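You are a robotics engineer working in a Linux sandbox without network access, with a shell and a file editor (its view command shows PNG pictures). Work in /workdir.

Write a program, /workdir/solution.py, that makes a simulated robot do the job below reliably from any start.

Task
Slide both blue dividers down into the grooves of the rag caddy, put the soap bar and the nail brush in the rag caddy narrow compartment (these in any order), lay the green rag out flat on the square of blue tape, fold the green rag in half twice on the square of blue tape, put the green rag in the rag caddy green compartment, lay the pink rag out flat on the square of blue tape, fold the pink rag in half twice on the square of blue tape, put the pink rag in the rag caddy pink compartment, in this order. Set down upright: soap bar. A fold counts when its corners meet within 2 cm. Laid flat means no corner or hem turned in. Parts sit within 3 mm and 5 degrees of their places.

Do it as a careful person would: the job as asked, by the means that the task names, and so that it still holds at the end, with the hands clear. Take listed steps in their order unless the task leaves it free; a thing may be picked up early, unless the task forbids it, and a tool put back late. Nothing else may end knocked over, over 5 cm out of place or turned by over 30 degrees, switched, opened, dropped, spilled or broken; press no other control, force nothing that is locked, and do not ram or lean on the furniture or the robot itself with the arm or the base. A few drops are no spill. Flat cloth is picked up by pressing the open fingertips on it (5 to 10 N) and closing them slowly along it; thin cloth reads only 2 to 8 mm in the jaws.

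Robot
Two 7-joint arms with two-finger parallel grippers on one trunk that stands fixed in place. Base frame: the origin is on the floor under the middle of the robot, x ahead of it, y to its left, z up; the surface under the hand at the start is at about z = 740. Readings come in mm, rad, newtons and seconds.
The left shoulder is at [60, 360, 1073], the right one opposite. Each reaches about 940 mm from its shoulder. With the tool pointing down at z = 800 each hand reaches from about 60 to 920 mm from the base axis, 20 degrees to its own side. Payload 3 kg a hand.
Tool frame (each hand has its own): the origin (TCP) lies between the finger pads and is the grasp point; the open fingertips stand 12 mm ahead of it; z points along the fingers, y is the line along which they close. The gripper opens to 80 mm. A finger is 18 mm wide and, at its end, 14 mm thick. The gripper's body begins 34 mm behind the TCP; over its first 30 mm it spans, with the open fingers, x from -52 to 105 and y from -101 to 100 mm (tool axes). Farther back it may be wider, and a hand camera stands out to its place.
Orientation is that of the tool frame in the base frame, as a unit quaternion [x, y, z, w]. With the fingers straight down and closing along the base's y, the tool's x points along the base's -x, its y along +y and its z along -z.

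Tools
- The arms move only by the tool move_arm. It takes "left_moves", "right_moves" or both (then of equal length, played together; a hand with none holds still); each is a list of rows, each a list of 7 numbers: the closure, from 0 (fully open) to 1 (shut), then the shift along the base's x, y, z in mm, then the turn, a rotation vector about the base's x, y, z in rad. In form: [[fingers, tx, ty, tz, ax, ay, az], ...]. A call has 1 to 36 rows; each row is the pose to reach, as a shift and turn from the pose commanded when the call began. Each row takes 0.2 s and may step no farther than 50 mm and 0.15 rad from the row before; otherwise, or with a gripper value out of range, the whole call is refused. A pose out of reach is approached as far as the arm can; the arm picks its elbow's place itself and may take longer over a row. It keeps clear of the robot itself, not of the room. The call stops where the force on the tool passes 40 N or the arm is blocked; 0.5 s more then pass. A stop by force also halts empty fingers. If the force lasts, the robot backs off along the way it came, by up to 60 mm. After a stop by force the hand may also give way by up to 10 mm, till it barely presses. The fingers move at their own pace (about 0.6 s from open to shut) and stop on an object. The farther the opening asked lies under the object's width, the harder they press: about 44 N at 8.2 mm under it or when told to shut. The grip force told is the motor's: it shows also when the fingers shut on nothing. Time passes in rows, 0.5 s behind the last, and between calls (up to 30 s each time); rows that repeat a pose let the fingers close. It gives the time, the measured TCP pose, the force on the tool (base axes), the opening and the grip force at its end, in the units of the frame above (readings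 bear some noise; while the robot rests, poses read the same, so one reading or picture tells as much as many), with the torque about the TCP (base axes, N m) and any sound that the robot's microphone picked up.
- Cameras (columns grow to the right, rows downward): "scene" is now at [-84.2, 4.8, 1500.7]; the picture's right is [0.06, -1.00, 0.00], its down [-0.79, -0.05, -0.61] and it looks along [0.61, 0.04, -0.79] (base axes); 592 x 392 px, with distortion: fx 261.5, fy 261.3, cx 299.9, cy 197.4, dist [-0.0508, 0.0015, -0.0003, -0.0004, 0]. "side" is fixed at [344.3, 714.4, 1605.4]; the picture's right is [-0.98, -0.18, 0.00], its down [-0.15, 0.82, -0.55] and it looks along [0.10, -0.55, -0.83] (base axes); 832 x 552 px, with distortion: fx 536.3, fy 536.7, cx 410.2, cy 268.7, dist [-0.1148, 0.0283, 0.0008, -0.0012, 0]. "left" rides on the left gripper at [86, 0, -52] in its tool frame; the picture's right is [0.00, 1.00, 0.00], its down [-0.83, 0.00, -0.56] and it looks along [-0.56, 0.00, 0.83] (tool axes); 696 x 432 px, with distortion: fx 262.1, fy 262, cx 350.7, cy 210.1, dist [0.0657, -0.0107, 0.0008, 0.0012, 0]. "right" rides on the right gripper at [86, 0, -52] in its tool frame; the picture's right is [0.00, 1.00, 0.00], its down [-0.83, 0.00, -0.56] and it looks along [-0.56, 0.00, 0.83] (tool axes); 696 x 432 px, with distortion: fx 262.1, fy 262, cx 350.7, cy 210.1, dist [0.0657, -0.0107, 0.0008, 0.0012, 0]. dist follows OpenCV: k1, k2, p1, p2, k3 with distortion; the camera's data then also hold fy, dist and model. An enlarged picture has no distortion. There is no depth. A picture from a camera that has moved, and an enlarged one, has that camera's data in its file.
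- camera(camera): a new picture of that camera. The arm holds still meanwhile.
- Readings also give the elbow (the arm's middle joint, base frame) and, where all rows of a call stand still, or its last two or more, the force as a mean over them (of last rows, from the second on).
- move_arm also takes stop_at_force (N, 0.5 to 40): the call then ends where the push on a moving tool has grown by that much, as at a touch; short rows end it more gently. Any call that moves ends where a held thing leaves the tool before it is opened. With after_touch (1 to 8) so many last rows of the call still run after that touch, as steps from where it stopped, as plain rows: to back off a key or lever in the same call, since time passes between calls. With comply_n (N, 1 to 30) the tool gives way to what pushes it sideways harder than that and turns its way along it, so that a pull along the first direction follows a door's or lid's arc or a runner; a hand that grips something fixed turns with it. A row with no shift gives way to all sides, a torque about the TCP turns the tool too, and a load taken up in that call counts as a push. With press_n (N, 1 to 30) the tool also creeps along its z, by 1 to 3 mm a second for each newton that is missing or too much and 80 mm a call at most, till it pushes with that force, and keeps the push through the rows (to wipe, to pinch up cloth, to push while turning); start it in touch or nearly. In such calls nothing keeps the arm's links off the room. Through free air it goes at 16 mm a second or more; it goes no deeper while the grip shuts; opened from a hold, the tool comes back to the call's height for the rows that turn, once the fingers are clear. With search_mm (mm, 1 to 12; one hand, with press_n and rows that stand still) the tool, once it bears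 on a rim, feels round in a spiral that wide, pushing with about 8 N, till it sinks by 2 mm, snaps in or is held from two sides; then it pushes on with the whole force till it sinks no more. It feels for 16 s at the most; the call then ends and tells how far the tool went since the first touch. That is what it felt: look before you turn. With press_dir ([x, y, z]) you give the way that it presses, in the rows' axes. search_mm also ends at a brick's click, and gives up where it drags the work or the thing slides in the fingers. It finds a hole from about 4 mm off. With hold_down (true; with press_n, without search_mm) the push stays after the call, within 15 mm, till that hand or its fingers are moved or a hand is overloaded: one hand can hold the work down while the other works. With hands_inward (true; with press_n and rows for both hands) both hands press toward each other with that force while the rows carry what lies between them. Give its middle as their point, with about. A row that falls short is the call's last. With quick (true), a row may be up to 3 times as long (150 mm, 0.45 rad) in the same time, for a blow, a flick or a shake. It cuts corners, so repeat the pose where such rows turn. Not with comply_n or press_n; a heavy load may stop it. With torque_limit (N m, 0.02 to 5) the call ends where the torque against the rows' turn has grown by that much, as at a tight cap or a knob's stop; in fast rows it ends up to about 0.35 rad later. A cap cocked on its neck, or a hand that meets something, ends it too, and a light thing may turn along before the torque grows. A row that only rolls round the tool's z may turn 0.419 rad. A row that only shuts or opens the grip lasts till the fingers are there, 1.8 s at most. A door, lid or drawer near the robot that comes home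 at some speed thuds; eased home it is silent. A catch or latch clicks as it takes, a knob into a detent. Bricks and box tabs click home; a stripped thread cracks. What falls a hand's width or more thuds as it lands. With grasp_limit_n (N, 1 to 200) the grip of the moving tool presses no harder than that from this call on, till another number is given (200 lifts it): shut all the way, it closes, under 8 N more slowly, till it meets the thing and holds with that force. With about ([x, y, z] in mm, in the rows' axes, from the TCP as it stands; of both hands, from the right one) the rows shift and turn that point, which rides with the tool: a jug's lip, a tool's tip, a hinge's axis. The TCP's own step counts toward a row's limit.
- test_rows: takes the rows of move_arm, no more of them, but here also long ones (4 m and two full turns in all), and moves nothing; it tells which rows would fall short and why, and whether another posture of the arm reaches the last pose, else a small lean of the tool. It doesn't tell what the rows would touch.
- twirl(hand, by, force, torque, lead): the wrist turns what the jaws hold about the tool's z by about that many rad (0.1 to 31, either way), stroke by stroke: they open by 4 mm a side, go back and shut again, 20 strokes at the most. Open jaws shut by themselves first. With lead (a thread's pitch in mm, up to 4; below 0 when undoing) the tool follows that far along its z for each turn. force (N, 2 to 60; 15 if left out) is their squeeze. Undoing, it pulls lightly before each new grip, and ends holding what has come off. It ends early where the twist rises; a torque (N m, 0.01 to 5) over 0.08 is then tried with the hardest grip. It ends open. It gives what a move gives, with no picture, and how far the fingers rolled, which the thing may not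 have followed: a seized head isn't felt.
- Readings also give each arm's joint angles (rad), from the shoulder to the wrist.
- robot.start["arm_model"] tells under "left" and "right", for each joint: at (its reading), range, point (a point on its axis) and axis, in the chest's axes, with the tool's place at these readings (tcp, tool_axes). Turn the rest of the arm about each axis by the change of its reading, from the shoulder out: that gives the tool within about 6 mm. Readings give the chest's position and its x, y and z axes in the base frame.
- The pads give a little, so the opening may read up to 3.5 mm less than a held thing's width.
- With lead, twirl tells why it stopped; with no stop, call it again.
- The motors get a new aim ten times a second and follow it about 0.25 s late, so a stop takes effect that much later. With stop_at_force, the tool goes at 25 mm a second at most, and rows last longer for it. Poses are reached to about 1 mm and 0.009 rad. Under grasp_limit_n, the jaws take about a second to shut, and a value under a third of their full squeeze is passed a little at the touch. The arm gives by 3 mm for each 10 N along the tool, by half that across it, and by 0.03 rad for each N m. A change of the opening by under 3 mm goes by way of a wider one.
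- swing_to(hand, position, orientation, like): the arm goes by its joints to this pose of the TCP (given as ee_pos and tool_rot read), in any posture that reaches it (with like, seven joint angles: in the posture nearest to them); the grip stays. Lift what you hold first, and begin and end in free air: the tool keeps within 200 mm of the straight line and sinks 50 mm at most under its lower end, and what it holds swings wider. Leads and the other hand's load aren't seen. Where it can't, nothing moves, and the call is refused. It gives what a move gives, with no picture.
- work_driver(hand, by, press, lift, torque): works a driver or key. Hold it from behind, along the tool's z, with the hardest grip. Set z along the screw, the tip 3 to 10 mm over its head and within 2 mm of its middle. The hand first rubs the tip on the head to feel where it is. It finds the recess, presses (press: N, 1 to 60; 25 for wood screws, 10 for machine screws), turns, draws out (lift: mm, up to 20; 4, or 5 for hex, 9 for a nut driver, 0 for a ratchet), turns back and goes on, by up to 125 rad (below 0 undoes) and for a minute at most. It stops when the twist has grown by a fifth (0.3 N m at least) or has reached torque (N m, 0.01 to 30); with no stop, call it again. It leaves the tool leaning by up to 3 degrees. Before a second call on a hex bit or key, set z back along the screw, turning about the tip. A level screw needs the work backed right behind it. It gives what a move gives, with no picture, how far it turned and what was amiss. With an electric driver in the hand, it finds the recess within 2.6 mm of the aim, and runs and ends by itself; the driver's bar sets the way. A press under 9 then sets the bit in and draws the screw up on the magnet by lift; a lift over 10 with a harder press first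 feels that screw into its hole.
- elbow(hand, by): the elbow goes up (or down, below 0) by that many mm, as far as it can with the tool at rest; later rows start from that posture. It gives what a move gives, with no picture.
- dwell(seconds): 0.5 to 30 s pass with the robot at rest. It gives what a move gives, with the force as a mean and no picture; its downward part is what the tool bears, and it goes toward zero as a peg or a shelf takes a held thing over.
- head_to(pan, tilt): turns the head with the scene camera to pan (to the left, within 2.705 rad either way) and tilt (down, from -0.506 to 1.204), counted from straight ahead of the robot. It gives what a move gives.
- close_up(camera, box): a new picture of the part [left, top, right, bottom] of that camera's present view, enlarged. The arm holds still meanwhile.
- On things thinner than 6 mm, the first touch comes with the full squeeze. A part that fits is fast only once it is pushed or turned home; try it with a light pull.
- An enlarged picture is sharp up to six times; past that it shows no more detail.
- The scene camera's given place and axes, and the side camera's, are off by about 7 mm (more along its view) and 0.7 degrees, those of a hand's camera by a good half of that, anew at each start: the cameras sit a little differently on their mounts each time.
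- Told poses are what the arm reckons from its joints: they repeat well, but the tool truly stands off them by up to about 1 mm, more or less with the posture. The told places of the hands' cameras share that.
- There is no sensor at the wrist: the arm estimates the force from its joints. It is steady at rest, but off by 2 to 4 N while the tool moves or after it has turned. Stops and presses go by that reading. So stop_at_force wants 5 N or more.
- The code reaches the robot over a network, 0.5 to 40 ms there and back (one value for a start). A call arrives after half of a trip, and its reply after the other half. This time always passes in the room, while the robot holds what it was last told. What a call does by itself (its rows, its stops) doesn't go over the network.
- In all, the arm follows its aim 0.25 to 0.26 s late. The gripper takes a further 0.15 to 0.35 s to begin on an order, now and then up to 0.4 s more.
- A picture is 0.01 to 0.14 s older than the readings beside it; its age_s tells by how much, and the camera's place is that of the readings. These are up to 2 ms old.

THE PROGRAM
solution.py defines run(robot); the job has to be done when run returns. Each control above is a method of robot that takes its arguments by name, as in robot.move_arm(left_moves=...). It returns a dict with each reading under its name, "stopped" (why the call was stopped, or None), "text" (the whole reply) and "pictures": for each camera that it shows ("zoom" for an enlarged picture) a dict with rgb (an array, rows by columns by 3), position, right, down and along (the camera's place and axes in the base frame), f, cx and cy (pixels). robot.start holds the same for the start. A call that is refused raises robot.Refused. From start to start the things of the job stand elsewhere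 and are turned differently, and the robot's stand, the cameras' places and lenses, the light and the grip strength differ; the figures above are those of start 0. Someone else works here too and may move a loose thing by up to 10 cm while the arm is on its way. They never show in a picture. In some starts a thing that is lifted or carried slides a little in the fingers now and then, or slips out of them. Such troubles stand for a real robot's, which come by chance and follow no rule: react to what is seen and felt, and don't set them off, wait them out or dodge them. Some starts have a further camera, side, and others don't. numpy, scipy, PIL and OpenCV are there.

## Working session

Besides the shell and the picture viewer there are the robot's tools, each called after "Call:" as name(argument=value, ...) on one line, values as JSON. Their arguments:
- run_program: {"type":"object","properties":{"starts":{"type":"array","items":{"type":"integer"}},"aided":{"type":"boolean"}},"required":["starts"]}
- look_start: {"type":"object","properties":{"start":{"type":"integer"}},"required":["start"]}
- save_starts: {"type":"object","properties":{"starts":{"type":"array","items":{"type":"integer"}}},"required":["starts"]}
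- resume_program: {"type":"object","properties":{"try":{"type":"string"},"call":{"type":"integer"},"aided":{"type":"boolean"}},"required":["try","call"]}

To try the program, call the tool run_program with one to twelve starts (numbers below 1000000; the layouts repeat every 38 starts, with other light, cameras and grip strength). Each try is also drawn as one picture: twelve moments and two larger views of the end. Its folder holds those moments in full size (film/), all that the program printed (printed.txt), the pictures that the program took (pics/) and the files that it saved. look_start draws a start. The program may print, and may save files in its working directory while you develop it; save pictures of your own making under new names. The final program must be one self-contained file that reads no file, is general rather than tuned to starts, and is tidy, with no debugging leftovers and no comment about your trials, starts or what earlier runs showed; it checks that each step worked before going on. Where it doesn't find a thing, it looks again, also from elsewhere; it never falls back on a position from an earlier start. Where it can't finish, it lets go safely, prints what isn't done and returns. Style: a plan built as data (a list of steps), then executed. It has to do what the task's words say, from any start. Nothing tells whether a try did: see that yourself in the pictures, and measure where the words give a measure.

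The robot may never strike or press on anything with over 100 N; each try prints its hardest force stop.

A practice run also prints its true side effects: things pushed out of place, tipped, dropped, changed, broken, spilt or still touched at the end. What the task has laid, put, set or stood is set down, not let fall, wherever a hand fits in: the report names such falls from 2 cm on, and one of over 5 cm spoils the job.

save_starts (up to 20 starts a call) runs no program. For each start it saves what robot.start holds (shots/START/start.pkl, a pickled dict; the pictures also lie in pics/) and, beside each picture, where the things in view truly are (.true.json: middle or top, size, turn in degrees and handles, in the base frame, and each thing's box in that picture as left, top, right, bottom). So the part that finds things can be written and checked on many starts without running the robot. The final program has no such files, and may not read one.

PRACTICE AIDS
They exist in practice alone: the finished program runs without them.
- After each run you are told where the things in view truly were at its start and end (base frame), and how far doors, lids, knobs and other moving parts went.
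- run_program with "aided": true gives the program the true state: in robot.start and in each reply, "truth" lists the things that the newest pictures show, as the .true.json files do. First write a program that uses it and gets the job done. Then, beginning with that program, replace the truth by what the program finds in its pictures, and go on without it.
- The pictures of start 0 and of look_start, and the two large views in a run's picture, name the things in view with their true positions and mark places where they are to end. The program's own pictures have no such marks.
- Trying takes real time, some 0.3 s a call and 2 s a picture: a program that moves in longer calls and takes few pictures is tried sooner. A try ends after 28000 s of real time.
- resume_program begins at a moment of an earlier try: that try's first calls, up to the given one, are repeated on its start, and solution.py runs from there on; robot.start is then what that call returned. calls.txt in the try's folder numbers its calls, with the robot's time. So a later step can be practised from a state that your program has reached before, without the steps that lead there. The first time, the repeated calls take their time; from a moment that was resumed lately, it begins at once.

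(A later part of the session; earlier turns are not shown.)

```bash
cd /workdir/dev; cat p7_a_see.py p7_b_hang.py
```

```text
# ---------------------------------------------------------------- a rag on the table

RAG = 266.0


class Outline:
    """A rag seen from above: its edge as points 2 mm apart, counterclockwise, and the places that it covers."""

    def __init__(self, top, mask):
        self.top = top  #D
        contour = max(cv2.findContours(mask.astype(np.uint8), cv2.RETR_EXTERNAL, cv2.CHAIN_APPROX_NONE)[0], key=len)
        edge = top.world(ndimage.gaussian_filter1d(contour[:, 0, ::-1].astype(float), 1.0, axis=0, mode="wrap"))
        if cv2.contourArea(edge.astype(np.float32), True) < 0:
            edge = edge[::-1]
        edge = np.r_[edge, edge[:1]]
        walked = np.r_[0, np.cumsum(np.linalg.norm(np.diff(edge, axis=0), axis=1))]
        self.edge = np.stack([np.interp(np.arange(0, walked[-1], 2.0), walked, edge[:, k]) for k in (0, 1)], -1)
        self.body = top.grid[mask]
        self.area = len(self.body) * top.step ** 2
        self.centre = self.body.mean(axis=0)
        self.hull = cv2.convexHull(self.edge.astype(np.float32))[:, 0].astype(float)

    def stretch(self, first, last):
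        return self.edge.take(np.arange(first, last + 1), axis=0, mode="wrap")

    def bends(self, arm):
        """How far the edge turns to the left at each point, between the points arm mm before and after it."""
        ahead = np.roll(self.edge, -int(arm / 2), axis=0) - self.edge
        behind = self.edge - np.roll(self.edge, int(arm / 2), axis=0)
        return wrap(np.arctan2(ahead[:, 1], ahead[:, 0]) - np.arctan2(behind[:, 1], behind[:, 0]))

    def tips(self, least):
        bends = self.bends(20)
        return np.nonzero((bends > least) & (bends >= ndimage.maximum_filter1d(bends, 21, mode="wrap")))[0]

    def clean_corners(self):
        """The rag's own corners where they lie open: square, with straight sides and not cut short."""
        corners = []
        for index in self.tips(1.0):
            sides = [self.stretch(index - 19, index - 5), self.stretch(index + 5, index + 19)]
            ways = [unit(side[-5:].mean(axis=0) - side[:5].mean(axis=0)) for side in sides]
            bend = wrap(bearing(ways[1]) - bearing(ways[0]))
            if abs(bend - QUARTER) > 0.4:
                continue
            normals = np.array([left_of(way) for way in ways])
            point = np.linalg.solve(normals, [side.mean(axis=0) @ n for side, n in zip(sides, normals)])
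            waviness = max(np.ptp(side @ n) for side, n in zip(sides, normals))
            cut = np.linalg.norm(self.stretch(index - 5, index + 5) - point, axis=1).min()
            if waviness < 5 and cut < 6:
                corners.append((index, point))
        return corners

    def clean_hems(self):
        """Pairs of clean corners with a whole hem between them; the rag lies to the left of the way from the first."""
        hems = []
        for (i, a), (j, b) in itertools.permutations(self.clean_corners(), 2):
            between = self.stretch(i, j + len(self.edge) * (j < i))
            if abs(norm(b - a) - RAG + 6) < 16 and np.abs((between - a) @ left_of(unit(b - a))).max() < 22:
                hems.append((a, b))
        return hems

    def extent(self, way):
        along = self.body @ way
        return np.percentile(along, 0.1), np.percentile(along, 99.9)


def rag_mask(job, top, colour):
    """The largest patch of the colour outside the caddy, together with the stains on it."""
    mask = top.mask(colour) & ~in_box(to_own(job.caddy.pose, top.grid), *np.add(CADDY_OUTER, 4))
    labels, count = ndimage.label(ndimage.binary_opening(mask))
    if not count:
        return mask & False
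    mask = labels == 1 + np.argmax(np.bincount(labels.ravel())[1:])
    on_tape = np.abs(np.abs(to_own(job.square, top.grid)).max(axis=-1) - (TAPE_OUTER + TAPE_INNER) / 2) < 14
    stained = (np.linalg.norm(top.tint[..., :2], axis=-1) > 0.22) & ~on_tape & ~top.mask("green") & ~top.mask("pink")
    stained &= ndimage.distance_transform_edt(~mask) * top.step < 14
    labels, _ = ndimage.label(ndimage.binary_closing(mask | ndimage.binary_opening(stained, iterations=2), iterations=2))
    return ndimage.binary_fill_holes(labels == np.bincount(labels[mask]).argmax())


def see_rag(job, colour):
    """The outline of a rag that lies on the table, from the scene camera."""
    rig = job.rig
    rig.park()
    low, high = job.bench()
    for pan in (None, None, -0.3, 0.35, 0.06):
        if pan is not None:
            rig.call("head_to", pan=pan, tilt=0.9)
            rig.look("scene")
        if colour not in job.rags:
            survey(job, job.caddy)
            top = TopView(rig.overview(low + (60, 0), high - (60, 150)), low - 30, high, TABLE + 10, 3.0)
            body = top.grid[rag_mask(job, top, colour)]
            if len(body) < 400:
                continue
            job.rags[colour] = body
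        near = job.rags.pop(colour)
        corners = near.min(axis=0) - 45, near.max(axis=0) + 45
        top = TopView(rig.overview(*corners), *corners, TABLE + 1.5, 1.0)
        mask = rag_mask(job, top, colour)
        if mask.sum() > 4000 and not (mask[[1, -2]].any() or mask[:, [1, -2]].any()):
            outline = Outline(top, mask)
            job.rags[colour] = outline.hull
            return outline
    raise Trouble(f"the {colour} rag is not in sight")


def pinch(rig, grips, gap, pitch=0.0, depth=0.0):
    """Presses the open fingertips on the cloth and closes them along it; grips gives each hand's place and yaw."""
    touch = TABLE + TIP * math.cos(pitch) + 9 * abs(math.sin(pitch)) - depth
    hover(rig, grips, touch + 16, gap, pitch)
    for deeper in (0.0, 1.5):
        rig.move({h: [Aim(at(xy, touch - deeper), yaw, pitch, 0, pace=6)] for h, (xy, yaw) in grips.items()}, rest=1)
        say(rig, 'pressed', *grips)  #D
        rig.move({h: [Aim(gap=0)] for h in grips})
        say(rig, 'pinched', *grips)  #D
        grips = {h: grip for h, grip in grips.items() if not holds_cloth(rig, h)}
        if not grips:
            return
        rig.move({h: [height(touch + 12, pace=12), Aim(gap=gap)] for h in grips})
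    raise Dropped


def hover(rig, grips, z, gap, pitch=0.0):
    """Brings the hands down over their places, each from its own side."""
    paths = {}
    for hand, (xy, yaw) in grips.items():
        aside = vec(0, SIGN[hand] * 90) - 50 * heading(yaw) if pitch else vec(0, 0)
        paths[hand] = [Aim(at(eased(hand, xy + aside), TABLE + 190), yaw, pitch, 0, gap),
                       Aim(at(eased(hand, xy, 295), TABLE + 75)), Aim(at(xy, z), pace=30)]
    rig.move(paths, rest=1)


def holds_cloth(rig, hand):
    return rig.gap[hand] < 1 and rig.width(hand) > 0.9


def carry(rig, paths, rest=0):
    """Moves hands that hold cloth."""
    holders = [hand for hand in paths if rig.gap[hand] < 1]
    if rig.move(paths, rest=rest) or not all(holds_cloth(rig, hand) for hand in holders):
        raise Dropped


def open_hands(rig, hands, gap):
    rig.move({h: [Aim(gap=gap)] for h in hands})
    rig.move({h: [height(rig.place(h)[2] + 30, pace=15)] for h in hands})


def set_down_cloth(job):
    """Lays down whatever cloth the hands still hold, and opens them."""
    rig = job.rig
    holders = [hand for hand in HANDS if holds_cloth(rig, hand)]
    if len(holders) == 1 and rig.place(holders[0])[2] > TABLE + 60:
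        hand = holders[0]
        rig.go(OTHER[hand], Aim(gap=60))
        rig.park(OTHER[hand])
        x, y = job.station()
        rig.go(hand, Aim((x + 200, y, TABLE + 330), facing(hand), 0, 0), Aim((x + 20, y, TABLE + 35), pace=30))
    elif holders:
        rig.move({h: [Aim((None, None, min(rig.place(h)[2], TABLE + 60)), pitch=0, roll=0, pace=30)] for h in holders})
    open_hands(rig, HANDS, 40)
    rig.park()


# ---------------------------------------------------------------- a hanging rag

HANG_Z = TABLE + 560
DIAGONAL = RAG * math.sqrt(2)


def hang_spot(holder):
    return vec(520, SIGN[holder] * 45, HANG_Z)


def watching(holder, level):
    """The free hand's aim at which its camera looks at the hanging rag from the given height."""
    free = OTHER[holder]
    return Aim(at(hang_spot(holder)[:2] + (0, SIGN[free] * 250), level + 61), facing(free), -1.2, 0, 80)


class Profile:
    """The hanging rag as the free hand sees it, drawn on an upright plane through the holding hand."""

    def __init__(self, rig, holder, colour):
        view = rig.look(OTHER[holder])
        state = rig.state(holder)
        self.pose, self.eye = state[[0, 1, 3]], view.place
        self.across = left_of(unit(state[:2] - view.place[:2]))
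        self.offsets, self.levels = np.arange(-170, 170, 1.0), state[2] + np.arange(-390, -90, 1.0)
        plane = np.dstack([np.broadcast_to(self.point(self.offsets), (len(self.levels), len(self.offsets), 2)),
                           np.broadcast_to(self.levels[:, None], (len(self.levels), len(self.offsets)))])
        self.rgb = view.sample(view.project(plane))
        tint = view.tint(cv2.GaussianBlur(self.rgb, (0, 0), 0.8))
        labels, _ = ndimage.label(ndimage.binary_closing(has_colour(tint, colour), iterations=2))
        under_hand = labels[-45:, 110:-110]
        if np.count_nonzero(under_hand) < 300:
            raise Dropped
        self.mask = labels == np.bincount(under_hand[under_hand > 0]).argmax()
        rows, columns = np.nonzero(self.mask)
        self.tip = at(self.point(self.offsets[columns[rows < rows[0] + 3]].mean()), self.levels[rows[0]])
        self.truth = _G['truth'].get(colour + ' rag')  #D

    def point(self, offsets):
        return self.pose[:2] + np.multiply.outer(offsets, self.across)

    def flatten(self, own):
        """Where places in the holding hand's frame show on the plane, as offset and height."""
        ways = to_world(self.pose, own) - self.eye
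        ahead = unit(self.pose[:2] - self.eye[:2])
        shown = self.eye + ways * (norm(self.pose[:2] - self.eye[:2]) / (ways[..., :2] @ ahead))[..., None]
        return np.stack([(shown[..., :2] - self.pose[:2]) @ self.across, shown[..., 2]], -1)

    def tip_miss(self, own):
        return vec((self.tip[:2] - self.pose[:2]) @ self.across, self.tip[2]) - self.flatten(own)


def scan(rig, holder, colour):
    """Turns the hanging rag before the free hand's camera. Gives its profiles and its lowest tip's own place."""
    free = OTHER[holder]
    rig.go(free, watching(holder, HANG_Z - 320), rest=1)
    level = Profile(rig, holder, colour).tip[2] + 35
    yaw = rig.state(holder)[3]
    step = math.copysign(0.52, middle_yaw(holder, hang_spot(holder)) - yaw)
    profiles = []
    for k in range(6):
        carry(rig, {holder: [Aim(hang_spot(holder), yaw + k * step, rows=8, gentle=True)],
                    free: [watching(holder, level)]}, rest=2)
        profiles.append(Profile(rig, holder, colour))
    fit = optimize.least_squares(lambda own: np.concatenate([p.tip_miss(own) for p in profiles]),
                                 vec(0, 0, level - 35), loss="soft_l1", f_scale=3.0)
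    dbg_scan(profiles, fit, colour)  #D
    return profiles, fit.x


def section(profiles, tip, above):
    """The places that the rag's level cut, so far above its tip, covers in all profiles."""
    steps = np.arange(-90, 90.1, 1.5)
    cells = np.array([tip + (x, y, above) for x in steps for y in steps])
    outside = np.zeros(len(cells))
    for profile in profiles:
        miss = np.clip(profile.tip_miss(tip), -12, 12)
        shown = profile.flatten(cells) + miss
        row = np.clip(int(profile.flatten(tip + (0, 0, above))[1] + miss[1] - profile.levels[0]), 0, len(profile.levels) - 1)
        runs, _ = ndimage.label(profile.mask[row])
        if runs.any():
            nearest = np.argmin(np.where(runs > 0, np.abs(profile.offsets - profile.flatten(tip)[0] - miss[0]), np.inf))
            run = profile.offsets[runs == runs[nearest]]
            outside = np.maximum(outside, np.maximum(run[0] - shown[:, 0], shown[:, 0] - run[-1]))
    return cells[outside <= outside.min() + 1.5, :2]


def hems_of(cut):
    """The two ends of a cut through the hanging corner, each with the way in which the cloth runs out there."""
    hull = cv2.convexHull(cut.astype(np.float32))[:, 0].astype(float)
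    a, b = max(itertools.product(hull, hull), key=lambda pair: norm(pair[0] - pair[1]))
    bulge = (hull - a) @ left_of(unit(b - a))
    spine = (a + b) / 2 + left_of(unit(b - a)) * (bulge.max() + bulge.min())
    return [(end, unit(end - spine)) for end in (a, b)]


def take_hanging(rig, holder, colour, tip, bites, gap, pitch):
    """The free hand takes the rag at one of the bites, each an own place and the own way from which to come."""
    free, spot = OTHER[holder], hang_spot(holder)
    now = rig.state(holder)[3]
    choices = [(easy_yaw(holder, spot, SIGN[free] * QUARTER - bearing(way), 2 * math.pi), own) for own, way in bites]
    yaw, own = max(choices, key=lambda c: 30 * min(wrist_room(holder, spot, c[0]), 0.4) - abs(c[0] - now))
    yaw += np.sign(now - yaw) * max(0.25 - wrist_room(holder, spot, yaw), 0)
    carry(rig, {holder: [Aim(spot, yaw, rows=12, gentle=True)]}, rest=6)
    profile = Profile(rig, holder, colour)
    miss = np.clip(profile.tip_miss(tip), -10, 10)
    goal = to_world(profile.pose, own) + at(miss[0] * profile.across, miss[1])
    back = attitude(facing(free), pitch, 0)[:, 2]
    rig.go(free, Aim(goal - 85 * back, facing(free), pitch, 0, gap), rest=1)
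    rig.go(free, Aim(goal, pace=15), rest=1)
    before = rig.look(free)  #D
    rig.go(free, Aim(gap=0))
    dbg_took(rig, free, colour, before, profile, goal, miss)  #D
    if holds_cloth(rig, free):
        return True
    rig.go(free, Aim(gap=gap))
    rig.go(free, Aim(goal - 120 * back, pace=25))
    return False


def hand_over(rig, holder):
    """Both hands hold the rag; the lower one rises to be the holder, while the other brings its end down and lets go."""
    taker = OTHER[holder]
    length = norm(rig.place(holder) - rig.place(taker))
    top, side = hang_spot(taker), vec(0, SIGN[taker], 0)
    middle = vec(top[0], 0, HANG_Z - length / 2)
    half = min(max(0.4 * length, 85), length / 2 - 8)
    carry(rig, {holder: [Aim(middle - 0.7 * half * side + (0, 0, 0.7 * half), facing(holder), -0.3, 0, pace=30),
                         Aim(middle - half * side, pitch=-0.7, pace=30),
                         Aim(top - 35 * side - (0, 0, length - 25), pitch=-1.5, pace=30)],
                taker: [Aim(middle + 0.7 * half * side - (0, 0, 0.7 * half), pitch=-1.2, pace=30),
                        Aim(middle + half * side, pitch=-0.7, pace=30), Aim(top, pitch=0, pace=30)]})
    rig.go(holder, Aim(gap=80))
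    rig.go(holder, Aim(rig.place(holder) - 60 * side - (0, 0, 30), pace=20), watching(taker, HANG_Z - 320))
    rig.call("dwell", seconds=5)
    return taker


def pick_up(job, outline, attempt):
    """Takes the rag near one of its tips and lets it hang. Returns the hand that holds it."""
    rig = job.rig
    low, high = job.bench()
    others = [p for p in job.rags.values() if p is not outline.hull] + [job.caddy.footprint(), job.board.footprint()]
    choices = []
    for index, hand in itertools.product(range(0, len(outline.edge), 4), HANDS):
        tip = outline.edge[index]
        inward = unit(outline.body[np.linalg.norm(outline.body - tip, axis=1) < 45].mean(axis=0) - tip)
        xy = tip + (22 + 12 * (attempt % 3)) * inward
        yaw = easy_yaw(hand, xy, bearing(inward))
        fingers = to_world(np.r_[xy, yaw], rectangle(14, 45))
        room = min([xy[1] - low[1] - 110, high[0] - xy[0] - 80] + [clearance(fingers, other) for other in others])
        strain = max(NEAREST - reach_of(hand, xy), reach_of(hand, xy) - FARTHEST, 0)
        merit = norm(tip - outline.centre) + 30 * outline.bends(20)[index] + 3 * min(room, 5) - 3 * strain
        choices.append((merit - 0.05 * reach_of(hand, xy), hand, xy, yaw))
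    _, hand, xy, yaw = max(choices, key=lambda choice: choice[0])
    dbg_top(outline.top, 'pick ' + hand, [outline.edge], [xy])  #D
    pinch(rig, {hand: (xy, yaw)}, 50)
    spot = hang_spot(hand)
    carry(rig, {hand: [Aim(at(eased(hand, xy, 295), TABLE + 75), pace=25), Aim(at(eased(hand, xy), TABLE + 240))]})
    carry(rig, {hand: [Aim(spot, middle_yaw(hand, spot) + math.copysign(1.3, yaw - middle_yaw(hand, spot)), gentle=True)]},
          rest=10)
    return hand


def spread_and_lay(job, holder):
    """Draws the rag out level between the hands and lays it down away from the robot."""
    rig = job.rig
    taker = OTHER[holder]
    half = norm(rig.place(holder) - rig.place(taker)) / 2
    middle, side = vec(500, job.station()[1] + 10, HANG_Z - 190), vec(0, SIGN[taker], 0)
    slant = 0.66 * half * (side - (0, 0, 1))
    carry(rig, {holder: [Aim(middle - slant, pace=30), Aim(middle - (half - 2) * side, pace=30)],
                taker: [Aim(middle + slant, pitch=-0.9, pace=30), Aim(middle + (half - 2) * side, pitch=0, pace=30)]},
          rest=4)
    dbg_side(rig, middle)  #D
    lay(rig, 700, 1, 225, TABLE + 24)
    open_hands(rig, HANDS, 36)


def open_in_air(job, outline, colour, attempt):
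    """Hangs the rag by a corner, takes a hem near the opposite one and lays it with two clean corners showing."""
    rig = job.rig
    holder, changes = pick_up(job, outline, attempt), 0
    for _ in range(6):
        profiles, tip = scan(rig, holder, colour)
        if HANG_Z - tip[2] > DIAGONAL - 42 - 15 * changes:
            ends = hems_of(section(profiles, tip, 56))
            bites = [(at(end - 14 * way, tip[2] + 56), way) for end, way in ends]
            if take_hanging(rig, holder, colour, tip, bites, 44, -1.57):
                spread_and_lay(job, holder)
                return
        else:
            cut = section(profiles, tip, 17)
            way = unit(np.subtract(*[end for end, _ in hems_of(section(profiles, tip, 30))]))
            bites = [(at(cut.mean(axis=0), tip[2] + 17), side * way) for side in (-1, 1)]
            if take_hanging(rig, holder, colour, tip, bites, 64, -1.85):
                holder, changes = hand_over(rig, holder), changes + 1
    raise Dropped
```

```bash
cd /workdir/dev; cat p7_c_flat.py p7_d_fold.py
```

```text
# ---------------------------------------------------------------- laying a rag out flat


def lay(rig, end, sense, hang, z):
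    """Lays the cloth that hangs between the hands down along x, the hands leading in the given sense up to end."""
    ramp = ((-hang - 74, hang + 12, 48), (-hang + 36, hang - 38, 35), (-14, 35, 35), (0, z - TABLE, 8))
    paths = {h: [Aim((end + sense * dx, None, TABLE + dz), pace=pace) for dx, dz, pace in ramp] for h in HANDS}
    carry(rig, {h: [Aim((end + sense * ramp[0][0], None, TABLE + hang + 35), gentle=True)] for h in HANDS}, rest=2)
    carry(rig, paths)


def hem_grips(hem, sense):
    """Where the hands pinch a hem's corners so that the rag trails them when they lay it in the given sense."""
    a, b = hem
    along = unit(b - a)
    spots = [a + 17 * along + 24 * left_of(along), b - 17 * along + 24 * left_of(along)][::-sense]
    slant = wrap(bearing(spots[0] - spots[1]) - QUARTER)
    return {hand: (xy, facing(hand) + slant) for hand, xy in zip(HANDS, spots)}, slant


def relay(job, hems):
    """Lifts the rag by the corners of a hem and lays it on the square, or first away from the robot. False if it cannot."""
    rig = job.rig
    choices = []
    for hem, sense in itertools.product(hems, (-1, 1)):
        grips, slant = hem_grips(hem, sense)
        if abs(slant) < 1.75 and all(reaches(h, xy, 272, STRETCHED) and wrist_room(h, xy, yaw) > 0.2
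                                     for h, (xy, yaw) in grips.items()):
            choices.append((abs(slant) + 2 * sense, sense, grips))
    if not choices:
        return False
    _, sense, grips = min(choices, key=lambda choice: choice[0])
    log('relay sense', sense, {h: (g[0], round(g[1], 2)) for h, g in grips.items()})  #D
    pinch(rig, grips, 30)
    left, right = (grips[hand][0] for hand in HANDS)
    half, slant = norm(left - right) / 2, wrap(bearing(left - right) - QUARTER)
    x, y = job.station()
    start, goal = np.r_[(left + right) / 2, slant], vec(x + 130 if sense < 0 else 470, y, 0)
    shares = ((0.0, 50, 20), (0.25, 150, 35), (0.5, 240, 40), (0.75, 295, 40), (1.0, 305, 40))
    poses = [(start + share * (goal - start), dz, pace) for share, dz, pace in shares]
    carry(rig, {h: [Aim(at(to_world(p, vec(0, SIGN[h] * half)), TABLE + dz), facing(h) + p[2], pace=pace)
                    for p, dz, pace in poses] for h in HANDS}, rest=3)
    dbg_side(rig, at(goal, TABLE + 305))  #D
    lay(rig, x - RAG / 2 + 24 if sense < 0 else 720, sense, RAG - 16, TOUCH)
    open_hands(rig, HANDS, 32)
    return True


def spread_corners(job, outline):
    """The four corners, counterclockwise from the near left one, if they lie open and straight on the square."""
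    corners = np.array([point for _, point in outline.clean_corners()])
    if len(corners) != 4 or outline.area < 0.92 * RAG ** 2:
        return None
    corners = np.roll(corners, -np.argmax((corners - outline.centre) @ (-1, 1)), axis=0)
    slant = wrap(bearing(corners[0] + corners[3] - corners[1] - corners[2]) - QUARTER)
    return corners if abs(slant) < 0.2 and np.abs(to_own(job.square, corners)).max() < TAPE_OUTER else None


def diagonals_of(corners):
    """The ends of the diagonals, the left one first; the shorter diagonal comes first."""
    return sorted([corners[[0, 2]], corners[[3, 1]]], key=lambda ends: norm(ends[0] - ends[1]))


def smooth(rig, corners):
    """Draws out the ends of the rag's shorter diagonal, which takes out skew and ridges."""
    ends = dict(zip(HANDS, diagonals_of(corners)[0]))
    diagonal = ends["left"] - ends["right"]
    way, pull = unit(diagonal), np.clip((DIAGONAL - norm(diagonal)) / 2 + 1, 3, 14)
    spots = {h: ends[h] - SIGN[h] * 24 * way for h in HANDS}
    hover(rig, {h: (spots[h], facing(h)) for h in HANDS}, TOUCH + 16, 6)
    rig.move({h: [Aim(at(spots[h], TOUCH), pace=8)] for h in HANDS}, rest=1)
    rig.move({h: [Aim(at(spots[h] + SIGN[h] * pull * way, TOUCH), pace=3)] for h in HANDS}, rest=1)
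    rig.move({h: [height(TOUCH + 25, pace=15)] for h in HANDS})


def lay_flat(job, colour):
    """Works on the rag till it lies flat and square on the tape. Returns its corners."""
    pulls = 0
    for attempt in range(_G.get("tries", 24)):
        outline = see_rag(job, colour)
        corners, hems = spread_corners(job, outline), outline.clean_hems()
        dbg_outline(outline, colour, corners, hems)  #D
        if corners is not None:
            short, long = (norm(a - b) for a, b in diagonals_of(corners))
            log('diagonals', round(short, 1), round(long, 1))  #D
            whole = len(hems) == 4 and outline.area > 0.955 * RAG ** 2
            if whole and short > DIAGONAL - 7 - 2 * pulls and long - short < 5 + pulls:
                return corners
            if pulls < 4:
                smooth(job.rig, corners)
                pulls += 1
                continue
        pulls = 0
        try:
            if not relay(job, hems):
                open_in_air(job, outline, colour, attempt)
            job.rags[colour] = job.work_area()
        except Dropped:
            log('DROPPED', job.rig.width('left'), job.rig.width('right'))  #D
            set_down_cloth(job)
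            del job.rags[colour]
    raise Trouble(f"the {colour} rag does not come to lie flat")


# ---------------------------------------------------------------- folding a rag and stowing it

HALF = RAG / 2


def seen_by_hand(job, hand, colour, centre, span, z):
    """The outline of the rag, or of as much of it as a hand's camera shows, taken at the height z."""
    top = TopView(job.rig.look(hand), centre - span, centre + span, TABLE + z, 0.7)
    mask = rag_mask(job, top, colour)
    if mask.sum() < 8000:
        raise Dropped
    return Outline(top, mask)


def side_grips(corners):
    """Where the hands pinch a flat rag in the middle of its left and right hems."""
    ends = {"left": (corners[0] + corners[3]) / 2, "right": (corners[1] + corners[2]) / 2}
    across = unit(ends["left"] - ends["right"])
    return {h: (ends[h] - SIGN[h] * 18 * across, facing(h) + wrap(bearing(across) - QUARTER)) for h in HANDS}


def fold_once(job, colour, corners):
    """Lifts the flat rag along its middle line and lays it down doubled, with its hems away from the robot."""
    rig = job.rig
    rig.move({h: [Aim(at(eased(h, xy), TABLE + 190), yaw, 0, 0, 30)] for h, (xy, yaw) in side_grips(corners).items()}, rest=1)
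    for hand, pair in zip(HANDS, ((0, 3), (1, 2))):
        found = [p for _, p in seen_by_hand(job, hand, colour, corners.mean(axis=0), 190, 1.5).clean_corners()]
        for k in pair:
            nearest = min(found, key=lambda p: norm(p - corners[k]), default=corners[k] + 20)
            if norm(nearest - corners[k]) > 12:
                raise Dropped
            dbg_corner(colour, corners[k], nearest)  #D
            corners[k] = nearest
    grips = side_grips(corners)
    half = norm(grips["left"][0] - grips["right"][0]) / 2
    pinch(rig, grips, 30)
    x, y = max(job.square[0], 440), job.station()[1]
    carry(rig, {h: [height(TABLE + 60, pace=25), height(TABLE + 155, pace=40),
                    Aim((x + 160, y + SIGN[h] * half, TABLE + 150), facing(h))] for h in HANDS})
    ramp = ((160, 132, 48), (60, 85, 30), (-45, 32, 30), (-55, 25, 10))
    carry(rig, {h: [Aim((x + dx, None, TABLE + dz), pace=pace) for dx, dz, pace in ramp] for h in HANDS})
    rig.move({h: [Aim(gap=20)] for h in HANDS})
    rig.move({h: [Aim((x - 75, None, TABLE + 50), pace=15), height(TABLE + 120)] for h in HANDS})
    job.rags[colour] = rectangle(HALF / 2 + 20, HALF, (x, y))


def hem_of_strip(job, colour):
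    """The middle of the doubled rag's far edge and that edge's slant, as a pose."""
    outline = see_rag(job, colour)
    far = outline.edge[(outline.edge[:, 0] > outline.centre[0] + 25) & (np.abs(outline.edge[:, 1] - outline.centre[1]) < 105)]
    slant = -math.atan(np.polyfit(far[:, 1], far[:, 0], 1)[0])
    pose = np.r_[far.mean(axis=0), slant]
    own = to_own(pose, outline.body)
    sides = np.percentile(own[(own[:, 0] > -45) & (own[:, 0] < -5), 1], (1, 99))
    dbg_strip(outline, colour, pose, own, sides)  #D
    return np.r_[to_world(pose, vec(0, sides.mean())), slant]


def fold_again(job, colour, hem):
    """Lifts the doubled rag along its short middle line and lays it down in four layers, with the fold to the left."""
    rig = job.rig
    insets = {"left": -108.0, "right": -20.0}
    yaws = {"left": 0.0, "right": math.pi}
    pinch(rig, {h: (to_world(hem, vec(insets[h], 0)), yaws[h] + hem[2]) for h in HANDS}, 56, -0.38, 2.0)
    y = job.square[1]
    carry(rig, {h: [height(TABLE + 60, pace=25), height(TABLE + 148, pace=35),
                    Aim((hem[0] + insets[h], y - 130, None), yaws[h], roll=-SIGN[h] * 0.5, pace=30)] for h in HANDS}, rest=2)
    ramp = ((-130, 134, 0.5), (20, 102, 0.5), (80, 70, 0.45), (110, 32, 0.1))
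    carry(rig, {h: [Aim((None, y + dy, TABLE + dz), roll=-SIGN[h] * roll, pace=25) for dy, dz, roll in ramp] for h in HANDS})
    rig.move({h: [Aim(gap=24)] for h in HANDS})
    rig.move({h: [height(TABLE + 80, roll=0, pace=20),
                  Aim((hem[0] + insets[h] - SIGN[h] * 44, y + 90 + SIGN[h] * 150, TABLE + 190))] for h in HANDS})
    job.rags[colour] = rectangle(HALF / 2, HALF / 2, (hem[0] - 64, y + 52))


def see_pack(job, colour):
    """The twice folded rag from straight above."""
    rig = job.rig
    centre = see_rag(job, colour).centre
    rig.travel("left", centre + (50, 0), TABLE + 150, 0.0, -0.38, gap=80)
    outline = seen_by_hand(job, "left", colour, centre, 120, 8)
    dbg_pack(outline, colour)  #D
    return outline


def stow(job, colour, pack):
    """Takes the folded rag at its fold, draws it over the caddy's wall and lets it down in its compartment."""
    rig, caddy = job.rig, job.caddy
    locate(job, caddy, "left")
    grip = vec(np.mean(pack.extent(vec(1, 0))), pack.extent(vec(0, 1))[1] + 2.5)
    rig.travel("left", grip, TABLE + 35, 0.0, 0.0, -0.06, 41)
    rig.go("left", height(TOUCH + 1, pace=6), rest=1)
    rig.go("left", Aim(gap=0))
    say(rig, 'pack pinched', 'left')  #D
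    middle = caddy.spot((0, MATS[colour]))

    def ease(way):
        yaw = easy_yaw("left", middle, bearing(way) - QUARTER, 2 * math.pi)
        spots = [middle - 135 * way, middle + 60 * way]
        return min(min(200 * wrist_room("left", xy, yaw), reach_of("left", xy) - 300, 820 - reach_of("left", xy), 90)
                   for xy in spots) - 10 * abs(yaw), yaw, way

    _, yaw, way = max((ease(side * heading(caddy.pose[2])) for side in (-1, 1)), key=lambda choice: choice[0])
    start = middle - 135 * way
    carry(rig, {"left": [Aim((None, grip[1] - 30, TABLE + 80), roll=0, pace=25), Aim((None, grip[1] - 60, TABLE + 165), pace=30),
                         height(TABLE + 205), Aim(at(start, TABLE + 205), yaw, gentle=True), height(TABLE + 155, pace=25)]}, rest=2)
    ramp = ((-110, 145), (-40, 105), (20, 85), (58, 60), (60, 32))
    carry(rig, {"left": [Aim(at(middle + s * way, TABLE + dz), pace=20) for s, dz in ramp]})
    rig.go("left", Aim(at(middle + 54 * way, TABLE + 32), gap=18))
    rig.go("left", height(TABLE + 90, pace=25), height(TABLE + 160, gap=80), rest=1)
    keep([rig.look('left')], 'stowed'); dbg_spread('STOWED', colour, caddy.pose, (0, MATS[colour]))  #D
    del job.rags[colour]


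def fold(job, colour, corners):
    fold_once(job, colour, corners)
    fold_again(job, colour, hem_of_strip(job, colour))
    return see_pack(job, colour)
```

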